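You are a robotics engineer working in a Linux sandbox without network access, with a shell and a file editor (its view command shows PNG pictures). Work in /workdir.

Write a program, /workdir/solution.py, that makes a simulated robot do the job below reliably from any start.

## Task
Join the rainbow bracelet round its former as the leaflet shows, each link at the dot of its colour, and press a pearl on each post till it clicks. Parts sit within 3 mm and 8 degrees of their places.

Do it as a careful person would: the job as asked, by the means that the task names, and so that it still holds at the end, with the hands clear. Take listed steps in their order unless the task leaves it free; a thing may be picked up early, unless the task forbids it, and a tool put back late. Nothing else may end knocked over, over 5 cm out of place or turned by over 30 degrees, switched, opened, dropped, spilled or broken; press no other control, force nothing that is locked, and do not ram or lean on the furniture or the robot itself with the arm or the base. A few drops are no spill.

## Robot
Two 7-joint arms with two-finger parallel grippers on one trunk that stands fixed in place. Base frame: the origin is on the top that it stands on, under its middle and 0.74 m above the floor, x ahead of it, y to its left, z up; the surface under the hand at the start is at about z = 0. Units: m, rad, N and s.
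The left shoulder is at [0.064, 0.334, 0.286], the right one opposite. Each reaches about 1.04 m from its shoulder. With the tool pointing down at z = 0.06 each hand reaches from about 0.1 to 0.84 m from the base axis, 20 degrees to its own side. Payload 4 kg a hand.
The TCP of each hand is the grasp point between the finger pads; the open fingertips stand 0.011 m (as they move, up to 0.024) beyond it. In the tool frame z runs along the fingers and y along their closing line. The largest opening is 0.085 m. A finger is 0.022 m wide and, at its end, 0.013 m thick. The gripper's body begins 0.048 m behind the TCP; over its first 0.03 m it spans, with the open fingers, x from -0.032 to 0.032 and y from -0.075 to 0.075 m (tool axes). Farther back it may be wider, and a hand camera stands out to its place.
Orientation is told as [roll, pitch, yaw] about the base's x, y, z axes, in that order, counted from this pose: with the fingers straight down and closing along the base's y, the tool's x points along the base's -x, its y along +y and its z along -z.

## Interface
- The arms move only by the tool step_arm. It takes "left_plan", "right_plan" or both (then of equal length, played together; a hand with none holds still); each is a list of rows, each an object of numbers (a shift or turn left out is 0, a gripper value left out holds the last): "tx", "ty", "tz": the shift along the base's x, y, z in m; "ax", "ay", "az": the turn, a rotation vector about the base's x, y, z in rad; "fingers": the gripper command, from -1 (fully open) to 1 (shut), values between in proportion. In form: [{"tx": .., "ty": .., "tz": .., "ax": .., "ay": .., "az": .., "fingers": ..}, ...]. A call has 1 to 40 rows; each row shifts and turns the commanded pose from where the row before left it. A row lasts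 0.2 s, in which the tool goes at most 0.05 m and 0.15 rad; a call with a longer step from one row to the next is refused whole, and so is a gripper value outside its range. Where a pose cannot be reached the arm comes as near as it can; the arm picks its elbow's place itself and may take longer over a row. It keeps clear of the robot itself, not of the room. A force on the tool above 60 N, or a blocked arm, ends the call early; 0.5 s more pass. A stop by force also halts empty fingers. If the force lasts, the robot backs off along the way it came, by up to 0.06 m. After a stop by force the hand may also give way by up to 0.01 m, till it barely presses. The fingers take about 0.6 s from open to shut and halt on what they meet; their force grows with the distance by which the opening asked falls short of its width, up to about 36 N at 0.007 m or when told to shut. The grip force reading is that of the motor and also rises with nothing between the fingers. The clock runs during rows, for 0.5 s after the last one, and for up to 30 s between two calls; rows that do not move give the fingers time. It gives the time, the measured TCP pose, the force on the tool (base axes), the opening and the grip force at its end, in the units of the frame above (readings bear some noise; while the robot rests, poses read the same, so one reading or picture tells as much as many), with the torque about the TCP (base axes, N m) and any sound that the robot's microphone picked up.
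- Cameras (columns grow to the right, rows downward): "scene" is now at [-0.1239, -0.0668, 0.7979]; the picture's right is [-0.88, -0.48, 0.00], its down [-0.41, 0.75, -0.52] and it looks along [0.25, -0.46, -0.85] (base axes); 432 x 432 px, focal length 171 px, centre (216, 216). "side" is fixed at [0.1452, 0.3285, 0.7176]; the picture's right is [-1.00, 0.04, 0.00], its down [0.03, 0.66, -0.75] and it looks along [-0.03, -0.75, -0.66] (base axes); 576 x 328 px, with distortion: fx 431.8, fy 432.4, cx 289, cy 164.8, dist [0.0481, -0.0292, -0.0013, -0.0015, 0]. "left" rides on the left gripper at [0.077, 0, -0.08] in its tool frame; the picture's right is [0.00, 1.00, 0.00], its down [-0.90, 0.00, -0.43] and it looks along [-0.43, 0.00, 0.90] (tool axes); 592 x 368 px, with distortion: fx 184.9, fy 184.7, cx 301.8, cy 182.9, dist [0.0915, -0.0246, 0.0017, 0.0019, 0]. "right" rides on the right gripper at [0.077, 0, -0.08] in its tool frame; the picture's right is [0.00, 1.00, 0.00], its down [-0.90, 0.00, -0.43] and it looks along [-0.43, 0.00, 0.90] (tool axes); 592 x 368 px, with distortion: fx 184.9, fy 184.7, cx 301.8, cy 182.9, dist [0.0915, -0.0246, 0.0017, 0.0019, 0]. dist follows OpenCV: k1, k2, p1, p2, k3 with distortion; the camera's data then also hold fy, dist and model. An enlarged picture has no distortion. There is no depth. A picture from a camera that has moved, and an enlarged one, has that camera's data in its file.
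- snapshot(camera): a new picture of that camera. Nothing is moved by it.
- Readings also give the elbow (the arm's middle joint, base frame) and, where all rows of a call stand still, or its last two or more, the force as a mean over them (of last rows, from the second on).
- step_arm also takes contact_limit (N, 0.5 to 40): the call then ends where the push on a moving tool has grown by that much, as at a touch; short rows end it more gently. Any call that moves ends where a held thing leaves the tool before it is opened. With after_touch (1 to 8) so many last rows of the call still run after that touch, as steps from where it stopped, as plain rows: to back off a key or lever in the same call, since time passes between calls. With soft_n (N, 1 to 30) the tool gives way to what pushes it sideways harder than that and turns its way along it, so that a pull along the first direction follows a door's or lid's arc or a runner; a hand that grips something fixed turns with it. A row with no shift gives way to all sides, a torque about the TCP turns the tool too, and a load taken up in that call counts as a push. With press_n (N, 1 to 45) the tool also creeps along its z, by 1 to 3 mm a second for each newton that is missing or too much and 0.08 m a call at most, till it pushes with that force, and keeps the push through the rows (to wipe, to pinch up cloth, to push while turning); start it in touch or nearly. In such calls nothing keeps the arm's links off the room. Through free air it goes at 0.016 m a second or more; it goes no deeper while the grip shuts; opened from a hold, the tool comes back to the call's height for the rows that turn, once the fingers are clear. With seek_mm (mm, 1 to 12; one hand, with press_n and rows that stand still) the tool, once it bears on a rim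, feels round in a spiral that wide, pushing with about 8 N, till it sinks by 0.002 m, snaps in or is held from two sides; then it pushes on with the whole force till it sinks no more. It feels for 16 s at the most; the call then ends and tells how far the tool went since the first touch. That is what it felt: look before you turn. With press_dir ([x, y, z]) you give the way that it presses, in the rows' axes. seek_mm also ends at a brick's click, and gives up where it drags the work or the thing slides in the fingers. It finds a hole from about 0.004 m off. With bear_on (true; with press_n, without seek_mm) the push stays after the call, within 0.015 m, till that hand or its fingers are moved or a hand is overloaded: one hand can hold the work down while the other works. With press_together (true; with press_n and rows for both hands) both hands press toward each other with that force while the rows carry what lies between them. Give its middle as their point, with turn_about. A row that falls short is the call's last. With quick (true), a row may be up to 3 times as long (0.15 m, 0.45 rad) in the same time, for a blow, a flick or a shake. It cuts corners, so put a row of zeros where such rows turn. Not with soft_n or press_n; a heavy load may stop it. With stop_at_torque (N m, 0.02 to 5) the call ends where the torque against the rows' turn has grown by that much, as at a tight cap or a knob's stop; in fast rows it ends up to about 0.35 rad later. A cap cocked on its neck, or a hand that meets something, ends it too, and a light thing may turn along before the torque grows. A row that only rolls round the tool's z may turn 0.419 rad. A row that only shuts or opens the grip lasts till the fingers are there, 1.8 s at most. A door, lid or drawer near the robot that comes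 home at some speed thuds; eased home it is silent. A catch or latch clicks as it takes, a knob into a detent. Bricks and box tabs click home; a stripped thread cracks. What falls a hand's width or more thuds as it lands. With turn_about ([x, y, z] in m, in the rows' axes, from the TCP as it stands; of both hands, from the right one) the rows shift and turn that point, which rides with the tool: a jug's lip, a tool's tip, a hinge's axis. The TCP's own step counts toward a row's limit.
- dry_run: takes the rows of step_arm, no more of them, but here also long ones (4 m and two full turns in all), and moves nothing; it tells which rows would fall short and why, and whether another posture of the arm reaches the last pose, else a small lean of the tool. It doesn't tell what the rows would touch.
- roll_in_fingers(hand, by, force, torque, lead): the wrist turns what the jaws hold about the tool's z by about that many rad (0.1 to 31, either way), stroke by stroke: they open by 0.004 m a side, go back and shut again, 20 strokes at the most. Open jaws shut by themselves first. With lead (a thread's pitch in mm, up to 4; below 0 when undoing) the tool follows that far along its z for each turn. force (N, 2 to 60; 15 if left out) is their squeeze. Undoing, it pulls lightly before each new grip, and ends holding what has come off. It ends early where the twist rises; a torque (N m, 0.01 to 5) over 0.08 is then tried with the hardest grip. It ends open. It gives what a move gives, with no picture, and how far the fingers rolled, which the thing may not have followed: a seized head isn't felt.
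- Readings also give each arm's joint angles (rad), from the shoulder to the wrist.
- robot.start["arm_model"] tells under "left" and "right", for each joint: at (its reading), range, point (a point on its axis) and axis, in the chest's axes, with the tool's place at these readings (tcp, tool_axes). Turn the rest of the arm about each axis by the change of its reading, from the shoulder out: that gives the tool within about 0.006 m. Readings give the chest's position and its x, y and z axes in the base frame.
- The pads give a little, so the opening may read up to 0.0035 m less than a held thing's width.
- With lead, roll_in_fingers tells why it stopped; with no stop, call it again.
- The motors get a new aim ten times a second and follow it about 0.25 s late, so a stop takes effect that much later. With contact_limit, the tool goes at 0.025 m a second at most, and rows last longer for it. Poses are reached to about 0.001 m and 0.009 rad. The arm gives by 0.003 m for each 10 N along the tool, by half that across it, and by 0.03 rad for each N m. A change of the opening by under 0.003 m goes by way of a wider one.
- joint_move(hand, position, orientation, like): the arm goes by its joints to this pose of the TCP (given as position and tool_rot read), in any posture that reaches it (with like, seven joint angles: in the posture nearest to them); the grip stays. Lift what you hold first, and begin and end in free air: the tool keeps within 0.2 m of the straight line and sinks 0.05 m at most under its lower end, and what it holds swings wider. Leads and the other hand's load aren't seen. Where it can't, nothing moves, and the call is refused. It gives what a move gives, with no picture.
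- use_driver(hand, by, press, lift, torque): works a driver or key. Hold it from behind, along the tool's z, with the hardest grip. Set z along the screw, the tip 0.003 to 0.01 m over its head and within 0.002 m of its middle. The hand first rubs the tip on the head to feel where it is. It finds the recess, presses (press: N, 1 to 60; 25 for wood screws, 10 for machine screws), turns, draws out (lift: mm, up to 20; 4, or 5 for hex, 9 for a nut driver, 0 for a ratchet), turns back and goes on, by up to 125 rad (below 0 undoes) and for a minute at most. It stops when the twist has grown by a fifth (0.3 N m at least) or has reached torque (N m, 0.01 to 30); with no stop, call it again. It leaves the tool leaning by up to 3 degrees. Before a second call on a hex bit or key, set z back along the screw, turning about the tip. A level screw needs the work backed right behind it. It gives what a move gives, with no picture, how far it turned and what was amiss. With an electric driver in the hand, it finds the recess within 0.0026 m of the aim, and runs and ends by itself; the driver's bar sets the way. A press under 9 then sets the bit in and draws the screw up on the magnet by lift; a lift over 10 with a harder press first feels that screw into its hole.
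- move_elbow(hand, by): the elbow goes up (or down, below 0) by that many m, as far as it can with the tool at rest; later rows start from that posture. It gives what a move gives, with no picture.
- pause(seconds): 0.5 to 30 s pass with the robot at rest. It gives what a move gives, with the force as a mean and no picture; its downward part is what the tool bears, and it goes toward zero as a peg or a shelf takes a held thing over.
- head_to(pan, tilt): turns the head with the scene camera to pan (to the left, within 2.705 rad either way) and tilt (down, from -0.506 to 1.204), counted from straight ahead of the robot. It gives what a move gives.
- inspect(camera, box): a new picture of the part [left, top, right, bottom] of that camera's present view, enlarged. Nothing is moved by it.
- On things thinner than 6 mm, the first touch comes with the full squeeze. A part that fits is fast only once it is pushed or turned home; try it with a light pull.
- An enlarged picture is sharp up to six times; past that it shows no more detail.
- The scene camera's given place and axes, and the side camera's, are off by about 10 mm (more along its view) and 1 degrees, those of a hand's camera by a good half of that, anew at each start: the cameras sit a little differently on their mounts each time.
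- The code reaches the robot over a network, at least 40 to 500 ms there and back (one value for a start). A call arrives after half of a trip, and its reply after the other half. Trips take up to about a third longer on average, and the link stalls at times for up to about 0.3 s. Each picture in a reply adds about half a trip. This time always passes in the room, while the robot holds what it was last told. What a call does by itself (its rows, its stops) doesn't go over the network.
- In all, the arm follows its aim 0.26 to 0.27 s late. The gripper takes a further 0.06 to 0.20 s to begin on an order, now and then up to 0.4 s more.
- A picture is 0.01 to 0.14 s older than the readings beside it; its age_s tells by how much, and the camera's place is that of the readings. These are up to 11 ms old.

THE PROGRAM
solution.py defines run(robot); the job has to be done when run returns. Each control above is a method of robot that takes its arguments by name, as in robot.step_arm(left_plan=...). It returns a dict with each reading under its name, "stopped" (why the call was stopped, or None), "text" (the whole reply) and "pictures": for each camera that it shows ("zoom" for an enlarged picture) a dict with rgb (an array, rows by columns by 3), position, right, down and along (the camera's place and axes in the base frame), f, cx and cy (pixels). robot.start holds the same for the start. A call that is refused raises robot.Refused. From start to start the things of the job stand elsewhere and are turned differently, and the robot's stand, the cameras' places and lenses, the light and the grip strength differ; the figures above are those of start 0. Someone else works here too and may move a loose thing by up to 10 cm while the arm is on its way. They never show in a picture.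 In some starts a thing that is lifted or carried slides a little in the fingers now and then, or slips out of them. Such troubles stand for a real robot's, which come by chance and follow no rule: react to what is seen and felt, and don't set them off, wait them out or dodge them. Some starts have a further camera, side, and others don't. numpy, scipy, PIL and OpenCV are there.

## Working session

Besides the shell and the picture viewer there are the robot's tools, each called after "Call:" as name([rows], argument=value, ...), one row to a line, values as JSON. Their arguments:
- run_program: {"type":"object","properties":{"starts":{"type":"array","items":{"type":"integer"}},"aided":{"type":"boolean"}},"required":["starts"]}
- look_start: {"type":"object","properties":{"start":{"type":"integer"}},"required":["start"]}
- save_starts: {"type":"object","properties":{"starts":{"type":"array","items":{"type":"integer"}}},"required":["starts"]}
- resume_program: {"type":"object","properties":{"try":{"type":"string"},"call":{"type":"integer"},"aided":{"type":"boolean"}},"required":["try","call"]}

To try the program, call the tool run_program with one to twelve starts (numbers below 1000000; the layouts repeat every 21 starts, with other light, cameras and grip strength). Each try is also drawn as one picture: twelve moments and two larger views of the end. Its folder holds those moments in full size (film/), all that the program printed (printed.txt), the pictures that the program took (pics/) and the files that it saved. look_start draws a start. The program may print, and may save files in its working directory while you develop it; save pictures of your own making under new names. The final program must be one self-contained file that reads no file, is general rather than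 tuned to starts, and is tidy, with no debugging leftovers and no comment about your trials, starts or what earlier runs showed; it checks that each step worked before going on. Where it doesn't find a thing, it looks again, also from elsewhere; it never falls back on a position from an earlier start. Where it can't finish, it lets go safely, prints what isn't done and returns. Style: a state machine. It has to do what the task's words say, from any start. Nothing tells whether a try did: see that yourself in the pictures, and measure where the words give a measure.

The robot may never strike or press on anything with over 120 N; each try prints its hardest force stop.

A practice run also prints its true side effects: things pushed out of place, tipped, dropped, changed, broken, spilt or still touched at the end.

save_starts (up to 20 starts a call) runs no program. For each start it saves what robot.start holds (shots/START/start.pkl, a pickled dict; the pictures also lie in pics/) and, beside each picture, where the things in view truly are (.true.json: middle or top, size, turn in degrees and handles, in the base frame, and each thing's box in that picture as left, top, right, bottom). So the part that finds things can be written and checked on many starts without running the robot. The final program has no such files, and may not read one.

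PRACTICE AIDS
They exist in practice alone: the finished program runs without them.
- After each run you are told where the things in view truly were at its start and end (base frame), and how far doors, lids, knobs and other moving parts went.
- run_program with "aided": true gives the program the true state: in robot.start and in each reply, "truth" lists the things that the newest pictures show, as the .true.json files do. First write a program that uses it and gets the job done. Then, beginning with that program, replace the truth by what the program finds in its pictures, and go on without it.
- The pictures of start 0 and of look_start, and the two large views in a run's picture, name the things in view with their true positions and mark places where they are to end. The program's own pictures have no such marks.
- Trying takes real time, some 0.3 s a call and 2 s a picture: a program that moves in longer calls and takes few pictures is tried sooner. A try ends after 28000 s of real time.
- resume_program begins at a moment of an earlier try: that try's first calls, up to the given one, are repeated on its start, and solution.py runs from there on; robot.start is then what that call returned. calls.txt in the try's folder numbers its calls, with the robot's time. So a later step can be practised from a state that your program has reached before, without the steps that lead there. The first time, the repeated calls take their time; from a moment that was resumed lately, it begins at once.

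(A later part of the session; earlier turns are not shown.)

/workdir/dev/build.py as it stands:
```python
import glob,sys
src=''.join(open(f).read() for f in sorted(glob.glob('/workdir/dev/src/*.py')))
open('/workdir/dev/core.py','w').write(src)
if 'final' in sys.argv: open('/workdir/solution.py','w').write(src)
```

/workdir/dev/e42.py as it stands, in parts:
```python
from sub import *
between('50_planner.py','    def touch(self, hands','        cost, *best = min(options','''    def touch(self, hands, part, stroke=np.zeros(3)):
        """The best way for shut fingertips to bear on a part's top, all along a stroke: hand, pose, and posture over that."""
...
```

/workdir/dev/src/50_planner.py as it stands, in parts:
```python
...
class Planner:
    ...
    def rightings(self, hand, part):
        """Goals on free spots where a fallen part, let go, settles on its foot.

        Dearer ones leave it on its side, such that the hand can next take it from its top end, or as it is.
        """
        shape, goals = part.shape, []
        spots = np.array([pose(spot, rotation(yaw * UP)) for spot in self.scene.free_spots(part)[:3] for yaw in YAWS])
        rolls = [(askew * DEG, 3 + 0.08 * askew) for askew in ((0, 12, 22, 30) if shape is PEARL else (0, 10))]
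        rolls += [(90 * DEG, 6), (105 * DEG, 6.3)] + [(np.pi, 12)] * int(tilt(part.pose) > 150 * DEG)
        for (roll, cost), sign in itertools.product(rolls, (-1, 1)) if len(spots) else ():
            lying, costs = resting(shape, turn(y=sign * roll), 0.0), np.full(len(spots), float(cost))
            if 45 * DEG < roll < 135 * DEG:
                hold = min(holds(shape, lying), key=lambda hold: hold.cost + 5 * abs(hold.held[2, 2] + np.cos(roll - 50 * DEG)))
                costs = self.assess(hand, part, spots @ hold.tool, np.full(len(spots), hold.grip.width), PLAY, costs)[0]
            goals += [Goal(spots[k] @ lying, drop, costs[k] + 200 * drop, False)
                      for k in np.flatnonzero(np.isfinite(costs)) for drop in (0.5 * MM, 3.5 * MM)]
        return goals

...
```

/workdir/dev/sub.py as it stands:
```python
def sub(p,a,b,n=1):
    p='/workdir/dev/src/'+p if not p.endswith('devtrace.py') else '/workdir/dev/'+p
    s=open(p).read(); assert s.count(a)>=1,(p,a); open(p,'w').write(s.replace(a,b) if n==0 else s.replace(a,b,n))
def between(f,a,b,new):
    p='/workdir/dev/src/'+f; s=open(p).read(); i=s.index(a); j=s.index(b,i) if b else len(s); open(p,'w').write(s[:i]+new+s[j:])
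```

```bash
cd /workdir/dev; python3 - <<'E'
from sub import *
sub('50_planner.py',"[(np.pi, 12)] * int","[(np.pi, 15 + 3 * part.stopovers)] * int")
E
cd ..; python3 dev/build.py; cat dev/src/10_base.py dev/src/20_vision.py
```

```text
"""Builds the rainbow bracelet on its former and caps each post with a pearl.

The job is a state machine (class Job). One hand does the work, the other is parked. The hand's
camera is calibrated on the former's dots. Every part is located by fitting its shape to the
edges in enlarged pictures: before the pick, again in the fingers, and once more where it was put.
"""
import contextlib
import functools
import itertools
from collections import Counter, namedtuple

import cv2
import numpy as np
from scipy.optimize import least_squares
from scipy.spatial.transform import Rotation

MM = 0.001
DEG = np.pi / 180
UP = np.array([0.0, 0.0, 1.0])

# The kit. Seen from above, the colours run clockwise round the former.
RING_COLOURS = ("red", "orange", "yellow", "green", "blue", "purple")
POST_COLOURS = ("red", "yellow", "blue")
LEAFLET_ORDER = ("blue", "yellow", "orange", "green", "purple")
RING_RADIUS = 36 * MM
CHORD_RADIUS = RING_RADIUS * np.cos(30 * DEG)
DOT_RING, DOT_RADIUS = 52 * MM, 5.5 * MM
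DISC_RADIUS, DISC_HEIGHT = 66 * MM, 12.3 * MM
BOSS_RADIUS, BOSS_HEIGHT = 27.5 * MM, 6 * MM
PIN_HEIGHT = 3 * MM
LINK_HALF_WIDTH, LINK_HEIGHT, TAB_HEIGHT, BODY_ANGLE = 5.95 * MM, 20.7 * MM, 10.5 * MM, 18 * DEG
POST_RADIUS, POST_TIP_RADIUS, POST_HEIGHT, HOLE_RADIUS = 2.5 * MM, 1.5 * MM, 29 * MM, 3 * MM
PEARL_RADIUS, PEARL_HEIGHT, PEARL_HOLE_RADIUS = 6.66 * MM, 11.3 * MM, 2.7 * MM
PEARL_SEAT_HEIGHT, CLICK_TRAVEL = 21.3 * MM, 1.5 * MM
BRACELET_TOP = DISC_HEIGHT + PEARL_SEAT_HEIGHT + PEARL_HEIGHT
FELT_LENGTH, FELT_WIDTH, FELT_HEIGHT = 0.31, 0.05, 5 * MM
LEAFLET_WIDTH, LEAFLET_HEIGHT, LEAFLET_DEPTH, LEAFLET_LEAN = 0.42, 0.265, 0.195, 27 * DEG

# Colour: first hue, last hue (degrees), least saturation.
HUES = {"red": (340, 9, 0.42), "orange": (10, 25, 0.56), "yellow": (39, 62, 0.40), "green": (95, 165, 0.27),
        "blue": (216, 242, 0.36), "purple": (248, 300, 0.26), "wood": (20, 40, 0.32)}


# ---------------------------------------------------------------- poses (4 x 4 matrices)

def rotation(vector):
    return Rotation.from_rotvec(vector).as_matrix()


def pose(position=(0, 0, 0), axes=np.eye(3)):
    matrix = np.eye(4)
    matrix[:3, :3], matrix[:3, 3] = axes, position
    return matrix


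def shift(x=0.0, y=0.0, z=0.0):
    return pose((x, y, z))


def turn(x=0.0, y=0.0, z=0.0):
    return pose(axes=rotation([x, y, z]))


def inverse(matrix):
    return pose(-matrix[:3, :3].T @ matrix[:3, 3], matrix[:3, :3].T)


def apply(matrix, points):
    return np.asarray(points) @ matrix[:3, :3].T + matrix[:3, 3]


def carried(matrices, points):
    """The points under each of many poses."""
    return points @ matrices[:, :3, :3].transpose(0, 2, 1) + matrices[:, None, :3, 3]


def difference(start, end):
    """The shift and the rotation vector that lead from one pose to another, in base axes; also for many pairs."""
    axes = end[..., :3, :3] @ np.swapaxes(start[..., :3, :3], -1, -2)
    skew = axes[..., [2, 0, 1], [1, 2, 0]] - axes[..., [1, 2, 0], [2, 0, 1]]
    angle = np.arctan2(norm(skew), np.einsum("...ii", axes) - 1)
    return end[..., :3, 3] - start[..., :3, 3], unit(skew) * angle[..., None]


def interpolate(start, end, length, angle):
    """Poses after start up to end, at most that length and angle apart."""
    move, spin = difference(start, end)
    count = int(max(1, np.ceil(norm(move) / length), np.ceil(norm(spin) / angle)))
    return [pose(start[:3, 3] + move * k / count, rotation(spin * k / count) @ start[:3, :3])
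            for k in range(1, count + 1)]


def norm(vectors):
    return np.sqrt(np.einsum("...i,...i", vectors, vectors))


def unit(vectors):
    return vectors / (norm(vectors)[..., None] + 1e-12)


def polar(radius, angle, z=0.0):
    radius, angle, z = np.broadcast_arrays(radius, angle, z)
    return np.stack([radius * np.cos(angle), radius * np.sin(angle), z], -1)


def bearing(vector):
    return np.arctan2(vector[1], vector[0])


def wrap(angle):
    return (angle + np.pi) % (2 * np.pi) - np.pi


def tilt(matrix):
    return np.arccos(np.clip(matrix[2, 2], -1, 1))


def outside(a, b):
    """Signed distance to what two shapes have in common, whose faces meet at right angles."""
    return np.sqrt(np.maximum(a, 0) ** 2 + np.maximum(b, 0) ** 2) + np.minimum(np.maximum(a, b), 0)


def prism_distance(flat, z, bottom, top):
    """Signed distance to an upright prism, given the signed distance to its ground plan."""
    return outside(flat, np.maximum(bottom - z, z - top))


def cylinder_distance(points, centre, radius, bottom, top):
    return prism_distance(norm(points[..., :2] - centre[:2]) - radius, points[..., 2], bottom, top)


def box_distance(points, centre, half_sizes):
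    x, y, z = np.moveaxis(np.abs(points - centre) - half_sizes, -1, 0)
    return outside(outside(x, y), z)


def capsule_distance(points, start, end, radius):
    along = np.clip((points - start) @ (end - start) / ((end - start) @ (end - start)), 0, 1)
    return norm(points - start - along[..., None] * (end - start)) - radius


# ---------------------------------------------------------------- shapes of the parts

# A way to hold a part: the closing line, the point held, the width there, how far the fingers' lowest corner
# stays over the foot of the upright part (None: only for a part that has fallen over), how much less good it
# is than the best grip, and by how many mm the fingers may be set aside and higher. Nips hold it with the very
# corner of the pads, where room is scarce: mm up from the point, in from the pad's side, and in from its tip.
Grip = namedtuple("Grip", "axis point width low cost variants nips", defaults=[()])
SHIFTED = ((0, 0), (0, 2), (3.5, 0), (-3.5, 0))


class LinkShape:
    """An arc of the ring. Origin: at its foot, midway between its posts or holes; x points outward."""

    middle = np.array([2.4 * MM, 0, LINK_HEIGHT / 2])
    arc_centre = np.array([-CHORD_RADIUS, 0, 0])
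    joints = np.array([[0, -RING_RADIUS / 2, 0], [0, RING_RADIUS / 2, 0]])

    def __init__(self, has_posts):
        self.has_posts = has_posts
        self.tab = (0.0, TAB_HEIGHT) if has_posts else (TAB_HEIGHT, LINK_HEIGHT)
        self.radii = (RING_RADIUS - LINK_HALF_WIDTH, RING_RADIUS + LINK_HALF_WIDTH)
        self.resting_rolls = np.array([0, -90, 102, 145] if has_posts else [0, -90, 73, 180]) * DEG
        self.fixed_curves = self._fixed_curves()
        self.pieces = self._convex_pieces()
        self.corners = np.concatenate(self.pieces)
        self.core = self._on_arc(RING_RADIUS, np.array([-12, 0, 12]) * DEG, LINK_HEIGHT / 2)
        self.radius = norm(self.corners - self.middle).max()
        length = RING_RADIUS + 2 * LINK_HALF_WIDTH
        across = Grip([1, 0, 0], [3.6 * MM, 0, LINK_HEIGHT], 14.4 * MM, 8.5 * MM, 0.5 * has_posts, SHIFTED + ((0, 6.5),))
        by_posts = Grip([0, 1, 0], [0, 0, 21 * MM], RING_RADIUS + 2 * POST_RADIUS, 13 * MM, 0.0, SHIFTED,
                        [(up, inset, inset) for up in (2, 4) for inset in (2.5, 3.2, 4, 5.5)])
        by_low_ends = Grip([0, 1, 0], [0, 0, 7 * MM], length, None, 0.0, SHIFTED)
        by_high_ends = Grip([0, 1, 0], [0, 0, 17 * MM], length, 10.5 * MM, 0.0, SHIFTED)
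        by_faces = Grip([0, 0, 1], [RING_RADIUS - CHORD_RADIUS, 0, LINK_HEIGHT / 2], LINK_HEIGHT, None, 0.0, SHIFTED)
        self.grips = [across, by_faces] + ([by_posts, by_low_ends] if has_posts else [by_high_ends])

    def _on_arc(self, radius, angle, z):
        return self.arc_centre + polar(radius, angle, z)

    def _fixed_curves(self):
        curves = [self._on_arc(radius, np.linspace(-BODY_ANGLE, BODY_ANGLE, 15), z)
                  for radius in self.radii for z in (0, LINK_HEIGHT)]
        step_end = LINK_HEIGHT if self.has_posts else 0.0
        for side, joint in zip((-1, 1), self.joints):
            for z in self.tab:
                curves += [self._on_arc(radius, side * np.linspace(BODY_ANGLE, 30 * DEG, 7), z) for radius in self.radii]
                curves.append(joint + polar(LINK_HALF_WIDTH, side * np.linspace(30, 210, 17) * DEG, z))
            curves += [self._on_arc(np.linspace(*self.radii, 9), side * BODY_ANGLE, z) for z in (step_end, TAB_HEIGHT)]
            curves += [self._on_arc(radius, side * BODY_ANGLE, np.linspace(step_end, TAB_HEIGHT, 9)) for radius in self.radii]
            if not self.has_posts:
                curves += [joint + polar(HOLE_RADIUS, np.linspace(0, 2 * np.pi, 21), z) for z in self.tab]
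        return curves

    def _convex_pieces(self):
        def sector(first, last, heights):
            return np.array([self._on_arc(r, a, z) for r in self.radii for a in (first, last) for z in heights])

        cuts = np.linspace(-BODY_ANGLE, BODY_ANGLE, 4)
        pieces = [sector(a, b, (0, LINK_HEIGHT)) for a, b in zip(cuts, cuts[1:])]
        for side, joint in zip((-1, 1), self.joints):
            end = [joint + polar(LINK_HALF_WIDTH, side * np.linspace(30, 210, 7) * DEG, z) for z in self.tab]
            pieces.append(np.concatenate([sector(side * BODY_ANGLE, side * 30 * DEG, self.tab)] + end))
            if self.has_posts:
                pieces.append(np.concatenate([joint + polar(POST_RADIUS, np.arange(8) * 45 * DEG, z)
                                              for z in (TAB_HEIGHT, POST_HEIGHT)]))
        return pieces

    @property
    def coloured_pieces(self):
        return [piece for piece in self.pieces if piece[:, 2].max() <= LINK_HEIGHT]

    def distance(self, points):
        x, y, z = points[..., 0], np.abs(points[..., 1]), points[..., 2]
        radius, angle = np.hypot(x + CHORD_RADIUS, y), np.arctan2(y, x + CHORD_RADIUS)
        band, from_joint = np.abs(radius - RING_RADIUS) - LINK_HALF_WIDTH, np.hypot(x, y - RING_RADIUS / 2)
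        tabs = prism_distance(np.where(angle < 30 * DEG, band, from_joint - LINK_HALF_WIDTH), z, *self.tab)
        body = prism_distance(np.maximum(band, (angle - BODY_ANGLE) * radius), z, 0, LINK_HEIGHT)
        if self.has_posts:
            return np.minimum(np.minimum(tabs, body), prism_distance(from_joint - POST_RADIUS, z, 0, POST_HEIGHT - MM))
        return np.maximum(np.minimum(tabs, body), HOLE_RADIUS - from_joint)

    def contour(self, eye):
        """The edges seen from eye: points, tangents, and which of them border on the link's colour."""
        def grazes(centre, radius):
            slant = np.arccos(min(radius / norm((eye - centre)[:2]), 1))
            return wrap(bearing(eye - centre) + np.array([-slant, slant]))

        curves, steel = list(self.fixed_curves), []
        curves += [self._on_arc(self.radii[1], angle, np.linspace(0, LINK_HEIGHT, 17) if abs(angle) < BODY_ANGLE else np.linspace(*self.tab, 9))
                   for angle in grazes(self.arc_centre, self.radii[1]) if abs(angle) < 30 * DEG]
        for joint in self.joints:
            curves += [joint + polar(LINK_HALF_WIDTH, angle, np.linspace(*self.tab, 9))
                       for angle in grazes(joint, LINK_HALF_WIDTH) if abs(wrap(angle * np.sign(joint[1]) - 120 * DEG)) < 90 * DEG]
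            if self.has_posts:
                steel += [joint + polar(POST_RADIUS, angle, np.linspace(TAB_HEIGHT, POST_HEIGHT - MM, 13))
                          for angle in grazes(joint, POST_RADIUS)]
                steel.append(joint + polar(POST_TIP_RADIUS, np.linspace(0, 2 * np.pi, 11), POST_HEIGHT))
        points = np.concatenate([(c[1:] + c[:-1]) / 2 for c in curves + steel])
        tangents = unit(np.concatenate([c[1:] - c[:-1] for c in curves + steel]))
        coloured = np.arange(len(points)) < sum(len(c) - 1 for c in curves)
        sight = points[:, None] + unit(eye - points)[:, None] * (np.geomspace(0.6, 50, 24) * MM)[:, None]
        seen = self.distance(sight).min(1) > -0.15 * MM
        return points[seen], tangents[seen], coloured[seen]


class PearlShape:
    """A rounded barrel with its hole below. Origin: the middle of its foot."""

    middle = np.array([0, 0, PEARL_HEIGHT / 2])
    profile = np.array([[4.68, 0], [5.6, 0.7], [6.2, 1.6], [6.56, 3], [6.66, 5], [6.61, 7], [6.4, 8.2], [5.95, 9.2],
                        [5.2, 10.1], [4.27, 10.7], [2.54, 11.15], [0, 11.3]]) * MM
    core = middle + polar(4.3 * MM, np.arange(6) * 60 * DEG)
    radius = 8 * MM
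    grips = [Grip([0, 1, 0], [0, 0, 6 * MM], 2 * PEARL_RADIUS, 1.8 * MM, 0.0, ((0, 0), (0, 1.2), (2, 0), (-2, 0)),
                  [(-0.4, 3, 1.5), (-0.4, 2.6, 1.4)])]

    def __init__(self):
        self.corners = np.concatenate([polar(r, np.arange(12) * 30 * DEG, z) for r, z in self.profile])

    def distance(self, points):
        rounding = 2.5 * MM
        return cylinder_distance(points, np.zeros(2), PEARL_RADIUS - rounding, rounding, PEARL_HEIGHT - rounding) - rounding

    def farthest(self, directions):
        """The point that stands out most in each direction."""
        support = np.stack([norm(directions[:, :2]), directions[:, 2]], 1) @ self.profile.T
        radius, z = self.profile[support.argmax(1)].T
        return polar(radius, np.arctan2(directions[:, 1], directions[:, 0]), z)

    def contour(self, eye):
        sight = unit(eye - self.middle)
        across = unit(np.cross(sight, UP + [1e-3, 0, 0]))
        angles = np.arange(60)[:, None] * 6 * DEG
        normals = np.cos(angles) * across + np.sin(angles) * np.cross(sight, across)
        points, tangents = self.farthest(normals), np.cross(normals, sight)
        if sight[2] < -0.3:
            points = np.vstack([points, polar(PEARL_HOLE_RADIUS, angles[::4, 0])])
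            tangents = np.vstack([tangents, polar(1.0, angles[::4, 0] + 90 * DEG)])
        return points, tangents, np.zeros(len(points), bool)


POST_LINK, HOLE_LINK, PEARL = LinkShape(True), LinkShape(False), PearlShape()


def shape_of(kind):
    return PEARL if kind == "pearl" else POST_LINK if kind in POST_COLOURS else HOLE_LINK


def dot_places(former):
    return apply(former, polar(DOT_RING, -60 * DEG * np.arange(6)))


def seat_of(former, colour):
    return former @ turn(z=-60 * DEG * RING_COLOURS.index(colour)) @ shift(x=CHORD_RADIUS)


def pearl_seats(former):
    return [former @ pose(polar(RING_RADIUS, (30 - 60 * post) * DEG, PEARL_SEAT_HEIGHT)) for post in range(6)]


def resting(shape, place, floor):
    """The pose, moved up or down so that the part stands on a floor of that height."""
    return shift(z=floor - apply(place, shape.corners)[:, 2].min()) @ place


# ---------------------------------------------------------------- pictures

class View:
    """A picture with its camera. The mount (shift, rotation vector) corrects the camera's told pose."""

    def __init__(self, picture, mount=np.zeros(6)):
        self.rgb = np.ascontiguousarray(picture["rgb"])
        self.height, self.width = self.rgb.shape[:2]
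        left, _, right = np.linalg.svd(np.array([picture["right"], picture["down"], picture["along"]]).T)
        self.told = pose(picture["position"], left @ right)
        self.focal = np.array([picture["f"], picture.get("fy") or picture["f"]])
        self.centre = np.array([picture["cx"], picture["cy"]]) - 0.5
        self.distortion = np.zeros(5) if picture.get("dist") is None else np.array(picture["dist"], float)
        self._hsv = self._gradients = None
        self.tool = None
        self.screens = []  # Tests of which points the hand and its load hide.
        self.remount(mount)

    def remount(self, mount):
        self.camera = self.told @ pose(mount[:3], rotation(mount[3:]))
        self.eye = self.camera[:3, 3]

    def project(self, points):
        """Pixels of points; those behind the camera land far outside the picture."""
        local = (np.asarray(points) - self.eye) @ self.camera[:3, :3]
        ahead = local[..., 2] > 0.3 * norm(local)
        depth = np.where(ahead, local[..., 2], 1.0)
        x, y = local[..., 0] / depth, local[..., 1] / depth
        if self.distortion.any():
            k1, k2, p1, p2, k3 = self.distortion
            r2 = x * x + y * y
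            ahead = ahead & (r2 < 4.0)
            gain = 1 + r2 * (k1 + r2 * (k2 + r2 * k3))
            x, y = x * gain + 2 * p1 * x * y + p2 * (r2 + 2 * x * x), y * gain + p1 * (r2 + 2 * y * y) + 2 * p2 * x * y
        return np.where(ahead[..., None], np.stack([x, y], -1) * self.focal + self.centre, -1e4)

    def rays(self, pixels):
        flat = (np.asarray(pixels, float).reshape(-1, 1, 2) - self.centre) / self.focal
        flat = cv2.undistortPoints(flat, np.eye(3), self.distortion).reshape(np.shape(pixels))
        return unit(np.concatenate([flat, np.ones_like(flat[..., :1])], -1)) @ self.camera[:3, :3].T

    def on_plane(self, pixels, z):
        rays = self.rays(pixels)
        return self.eye + rays * ((z - self.eye[2]) / np.minimum(rays[..., 2], -0.02))[..., None]

    def off_sight(self, points, target):
        """How far points are from the line of sight to a target."""
        return norm(np.cross(points - self.eye, unit(target - self.eye)))

    def pixels_per_metre(self, point):
        return self.focal[0] / max((point - self.eye) @ self.camera[:3, 2], 0.02)

    def box_round(self, point, span):
        """The part of the picture round a point that shows about span metres from top to bottom."""
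        size = np.array([self.width, self.height])
        half = size / 2 * np.clip(span * self.pixels_per_metre(point) / self.height, 1 / 6, 1)
        centre = np.clip(self.project(point), half, size - half)
        return np.round(np.r_[centre - half, centre + half]).astype(int).tolist()

    def contains(self, pixels, border=2):
        return ((pixels >= border) & (pixels < np.array([self.width, self.height]) - 1 - border)).all(-1)

    @staticmethod
    def sample(image, pixels):
        pixels = np.asarray(pixels, np.float32)
        if pixels.ndim == 2:
            return View.sample(image, pixels[None])[0]
        return cv2.remap(image, pixels[..., 0], pixels[..., 1], cv2.INTER_LINEAR)

    @property
    def hsv(self):
        if self._hsv is None:
            self._hsv = cv2.cvtColor(cv2.GaussianBlur(self.rgb.astype(np.float32) / 255, (0, 0), 0.6), cv2.COLOR_RGB2HSV)
        return self._hsv

    def mask(self, colour, pale=False):
        """The pixels of a colour; with pale also those that glare has thinned, unless they could be wood."""
        first, last, saturation = HUES[colour]
        hue, sat, value = cv2.split(self.hsv)
        if pale:
            saturation = np.where((hue > 21) & (hue < 44), saturation, 0.7 * saturation)
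        return (((hue - first) % 360 <= (last - first) % 360) & (sat > saturation) & (sat * value > 0.06)).astype(np.uint8)

    def edges(self, pixels, normals, reach):
        """Along each normal: the offsets tried, and the strength (0 to 1) of a like-directed edge at each."""
        if self._gradients is None:
            image = cv2.GaussianBlur(np.log(self.rgb.astype(np.float32) + 40), (0, 0), 1.0)
            self._gradients = [cv2.Sobel(image, cv2.CV_32F, dx, 1 - dx, scale=1 / 8) for dx in (1, 0)]
        step = 0.5
        offsets = np.arange(-np.ceil(reach / step) - 1, np.ceil(reach / step) + 2) * step
        places = pixels[:, None] + normals[:, None] * offsets[:, None]
        gx, gy = (cv2.remap(g, *places.astype(np.float32).transpose(2, 0, 1), cv2.INTER_CUBIC) for g in self._gradients)
        nx, ny = normals.T[:, :, None, None]
        across, along = norm(gx * nx + gy * ny), norm(gy * nx - gx * ny)
        before, here, after = across[:, :-2], across[:, 1:-1], across[:, 2:]
        peak = (here > before) & (here >= after)
        fine = np.where(peak, 0.5 * (before - after) / np.minimum(before - 2 * here + after, -1e-9), 0)
        aligned = (here ** 2 / (here ** 2 + along[:, 1:-1] ** 2 + 1e-12)) ** 3
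        return offsets[1:-1] + step * fine, peak * aligned * here ** 2 / (here ** 2 + 0.045 ** 2), places[:, 1:-1]


def match_edges(view, points, tangents, spread, allowed=None):
    """For model edge points: their pixels, normals, the offset to the nearest edge seen, and its weight."""
    pixels = view.project(points)
    direction = view.project(points + 0.1 * MM * tangents) - pixels
    normals = unit(direction[:, ::-1] * [1, -1])
    offsets, strength, places = view.edges(pixels, normals, 2.5 * spread)
    if allowed is not None:
        strength = strength * allowed(places)
    likelihood = strength * np.exp(-0.5 * (offsets / spread) ** 2)
    total = likelihood.sum(1)
    sharp = likelihood ** 2
    usable = view.contains(pixels) & (norm(direction) > 0.02 * MM * view.pixels_per_metre(points.mean(0)))
    return pixels, normals, (sharp * offsets).sum(1) / (sharp.sum(1) + 1e-12), usable * total / (total + 0.25), usable


Fit = namedtuple("Fit", "pose score")
# How far from the model's edges (mm) the picture's edges are sought, round by round.
WIDEST_SEARCH = (2.5, 1.5, 1.0, 0.7, 0.5, 0.35, 0.25, 0.18, 0.18)
WIDE_SEARCH, NARROW_SEARCH = WIDEST_SEARCH[1:], WIDEST_SEARCH[4:]
# How far a part may be from a first guess: three shifts in mm and three turns in degrees.
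ON_LEVEL_GROUND, AT_KNOWN_TILT, ANYHOW = (3, 3, 0.3, 0.4, 0.4, 10), (3, 3, 3, 0.5, 0.5, 15), (4, 4, 4, 15, 15, 15)
IN_SEAT, ON_PINS, ACROSS_SIGHT = (1, 1, 0.6, 1.5, 1.5, 2), (0.5, 0.5, 0.2, 0.2, 0.2, 1.5), (3, 0.5, 0.3, 0.5, 0.5, 0.5)
IN_FINGERS, TWISTED, SLID = (0.6, 0.3, 0.6, 1, 1.5, 1), (1.5, 0.5, 1.5, 6, 1.5, 6), (2, 0.5, 2, 4, 8, 4)
# The least scores of fits. Of a link: in the bracelet, looked at closely, seen in passing, and beyond doubt.
SEATED_FIT, CLOSE_FIT, LINK_FIT, SURE_FIT = 0.33, 0.45, 0.55, 0.62
# Of a pearl: in the bracelet, looked at closely, and standing beyond doubt.
SEATED_PEARL_FIT, PEARL_FIT, STANDING_FIT = 0.6, 0.7, 0.85


def best_fit(fits):
    return max(fits, key=lambda fit: fit.score, default=Fit(None, 0.0))


def fit_shape(views, kind, start, freedom, spreads=WIDE_SEARCH, others=(), axes=np.eye(3)):
    """Fit a part's edges to the pictures.

    freedom: how far the part may be from start, as three shifts (mm) and three turns (degrees) along
    the axes. others: parts that may stand before it. The score is the share of the part's edges that
    are seen where the fitted pose puts them; a pearl also has to be white.
    """
    shape, current = shape_of(kind), start.copy()
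    stiffness = np.diag(1 / (np.array(freedom) * np.repeat([MM, DEG], 3))) @ np.kron(np.eye(2), axes.T)
    nearby = [None if kind == "pearl" else cv2.dilate(view.mask(kind, pale=True), np.ones((7, 7), np.uint8)).astype(np.float32)
              for view in views]
    score = 0.0
    for spread in spreads:
        outlines = []
        for view in views:
            points, tangents, coloured = shape.contour(apply(inverse(current), view.eye))
            keep = np.ones(len(points), bool)
            for hides in view.screens + [other.hides for other in others]:
                keep &= ~hides(apply(current, points), view.eye)
            outlines.append((points[keep], tangents[keep], coloured[keep]))
        for _ in range(2):
            middle = apply(current, shape.middle)
            drift = np.r_[middle - apply(start, shape.middle), difference(start, current)[1]]
            rows, wanted, found, sought = [stiffness], [-stiffness @ drift], 0.0, 0
            for view, near, (points, tangents, coloured) in zip(views, nearby, outlines):
                if len(points) < 6:
                    continue
                points = apply(current, points)
                width = max(spread * MM * view.pixels_per_metre(middle), 0.9)
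                allowed = None if near is None else (
                    lambda places: np.where(coloured[:, None], 0.15 + 0.85 * View.sample(near, places), 1.0))
                pixels, normals, offsets, weights, usable = match_edges(view, points, tangents @ current[:3, :3].T, width, allowed)
                slope = np.stack([((view.project(points + 0.1 * MM * axis) - pixels) * normals).sum(1)
                                  for axis in np.eye(3)], 1) / (0.1 * MM)
                scale = np.sqrt(weights) / (1.5 * width)
                rows.append(np.hstack([slope, np.cross(points - middle, slope)]) * scale[:, None])
                wanted.append(offsets * scale)
                found, sought = found + weights.sum() / 0.8, sought + usable.sum()
            step = np.linalg.lstsq(np.vstack(rows), np.concatenate(wanted), rcond=None)[0]
            current = shift(*(middle + step[:3])) @ turn(*step[3:]) @ shift(*-middle) @ current
            score = found / max(sought, 20)
    if shape is PEARL:
        inner = [view.project(apply(current, 0.7 * points + 0.3 * shape.middle)) for view, (points, _, _) in zip(views, outlines)]
        white = [View.sample(view.hsv[..., 1], pixels) < 0.35 for view, pixels in zip(views, inner) if len(pixels)]
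        score *= min(np.concatenate(white).mean() / 0.6, 1) if white else 0
    return Fit(current, score)


def silhouette(view, pieces, part_pose):
    image = np.zeros((view.height, view.width), np.uint8)
    pixels = np.round(view.project(apply(part_pose, np.concatenate(pieces))) * 4).astype(np.int32)
    for corners in np.split(pixels, np.cumsum([len(piece) for piece in pieces])[:-1]):
        cv2.fillConvexPoly(image, cv2.convexHull(corners), 1, shift=2)
    return image


def blobs(mask, least=3):
    """Connected patches of a mask: centre, area and the patch's own mask."""
    count, labels, stats, centres = cv2.connectedComponentsWithStats(mask)
    return [(centres[k], stats[k, cv2.CC_STAT_AREA], labels == k) for k in range(1, count)
            if stats[k, cv2.CC_STAT_AREA] >= least]


def plane_area(view, pixel, z):
    """The area of the level plane z that one pixel covers."""
    a, b, c = view.on_plane(pixel + np.array([[0, 0], [1, 0], [0, 1]]), z)
    return norm(np.cross(b - a, c - a))


# ---------------------------------------------------------------- the former

def find_former(view, z=DISC_HEIGHT):
    """The former's pose from its coloured dots, with the pixels of those seen; None if it isn't seen."""
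    spots = []
    for index, colour in enumerate(RING_COLOURS):
        for centre, area, _ in blobs(view.mask(colour), 6):
            if 0.4 < area * plane_area(view, centre, z) / (np.pi * DOT_RADIUS ** 2) < 1.7:
                spots.append((index, centre, view.on_plane(centre, z)))
    wood, best, best_count = view.mask("wood").astype(np.float32), None, 2
    model = dot_places(np.eye(4))
    for (i, _, a), (j, _, b) in itertools.combinations(spots, 2):
        if i == j or abs(norm(b - a) / norm(model[j] - model[i]) - 1) > 0.15:
            continue
        guess = turn(z=bearing(b - a) - bearing(model[j] - model[i]))
        guess[:3, 3] = (a + b) / 2 - apply(guess, (model[i] + model[j]) / 2)
        places = dot_places(guess)
        seen = {k: centre for k, centre, place in spots if norm(place - places[k]) < 7 * MM}
        face = apply(guess, polar(DOT_RING, (30 + 60 * np.arange(6)) * DEG + 12 * DEG))
        if len(seen) > best_count and View.sample(wood, view.project(np.vstack([face, guess[:3, 3]]))).mean() > 0.4:
            best, best_count = (guess, seen), len(seen)
    return best


def calibrate(sightings, former):
    """The camera's mount and the former's pose from (view, dots seen) pairs, and the misfit in pixels."""
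    def unpack(x):
        for view, _ in sightings:
            view.remount(x[:6])
        return pose(x[6:9], rotation([0, 0, x[9]]))

    def prior(x):
        return 0.3 * np.r_[x[:3] / (6 * MM), x[3:6] / (0.7 * DEG), (x[8] - DISC_HEIGHT) / (3 * MM)]

    def centre_misfit(x):
        places = dot_places(unpack(x))
        return np.concatenate([view.project(places[k]) - pixel for view, dots in sightings for k, pixel in dots.items()] + [prior(x)])

    def rim_misfit(x, targets):
        points = apply(unpack(x), rims)
        return np.concatenate([((view.project(points) - pixels) * normals).sum(1) * weights
                               for (view, _), (pixels, normals, weights) in zip(sightings, targets)] + [prior(x)])

    angles = np.arange(24) * 15 * DEG
    rims = (dot_places(np.eye(4))[:, None] + polar(DOT_RADIUS, angles)).reshape(-1, 3)
    tangents = np.tile(polar(1.0, angles + 90 * DEG), (6, 1))
    x = np.r_[np.zeros(6), former[:3, 3], bearing(former[:3, 0])]
    x = least_squares(centre_misfit, x, loss="soft_l1", f_scale=0.5, x_scale=0.01).x
    for spread in (2.0, 1.2):
        former, targets = unpack(x), []
        for view, dots in sightings:
            pixels, normals, offsets, weights, _ = match_edges(view, apply(former, rims), tangents @ former[:3, :3].T, spread)
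            targets.append((pixels + normals * offsets[:, None], normals, (weights > 0.4) & np.repeat([k in dots for k in range(6)], 24)))
        solution = least_squares(rim_misfit, x, args=(targets,), loss="cauchy", f_scale=0.4, x_scale=0.01)
        x = solution.x
    return x[:6], unpack(x), np.median(np.abs(solution.fun[solution.fun != 0]))
```

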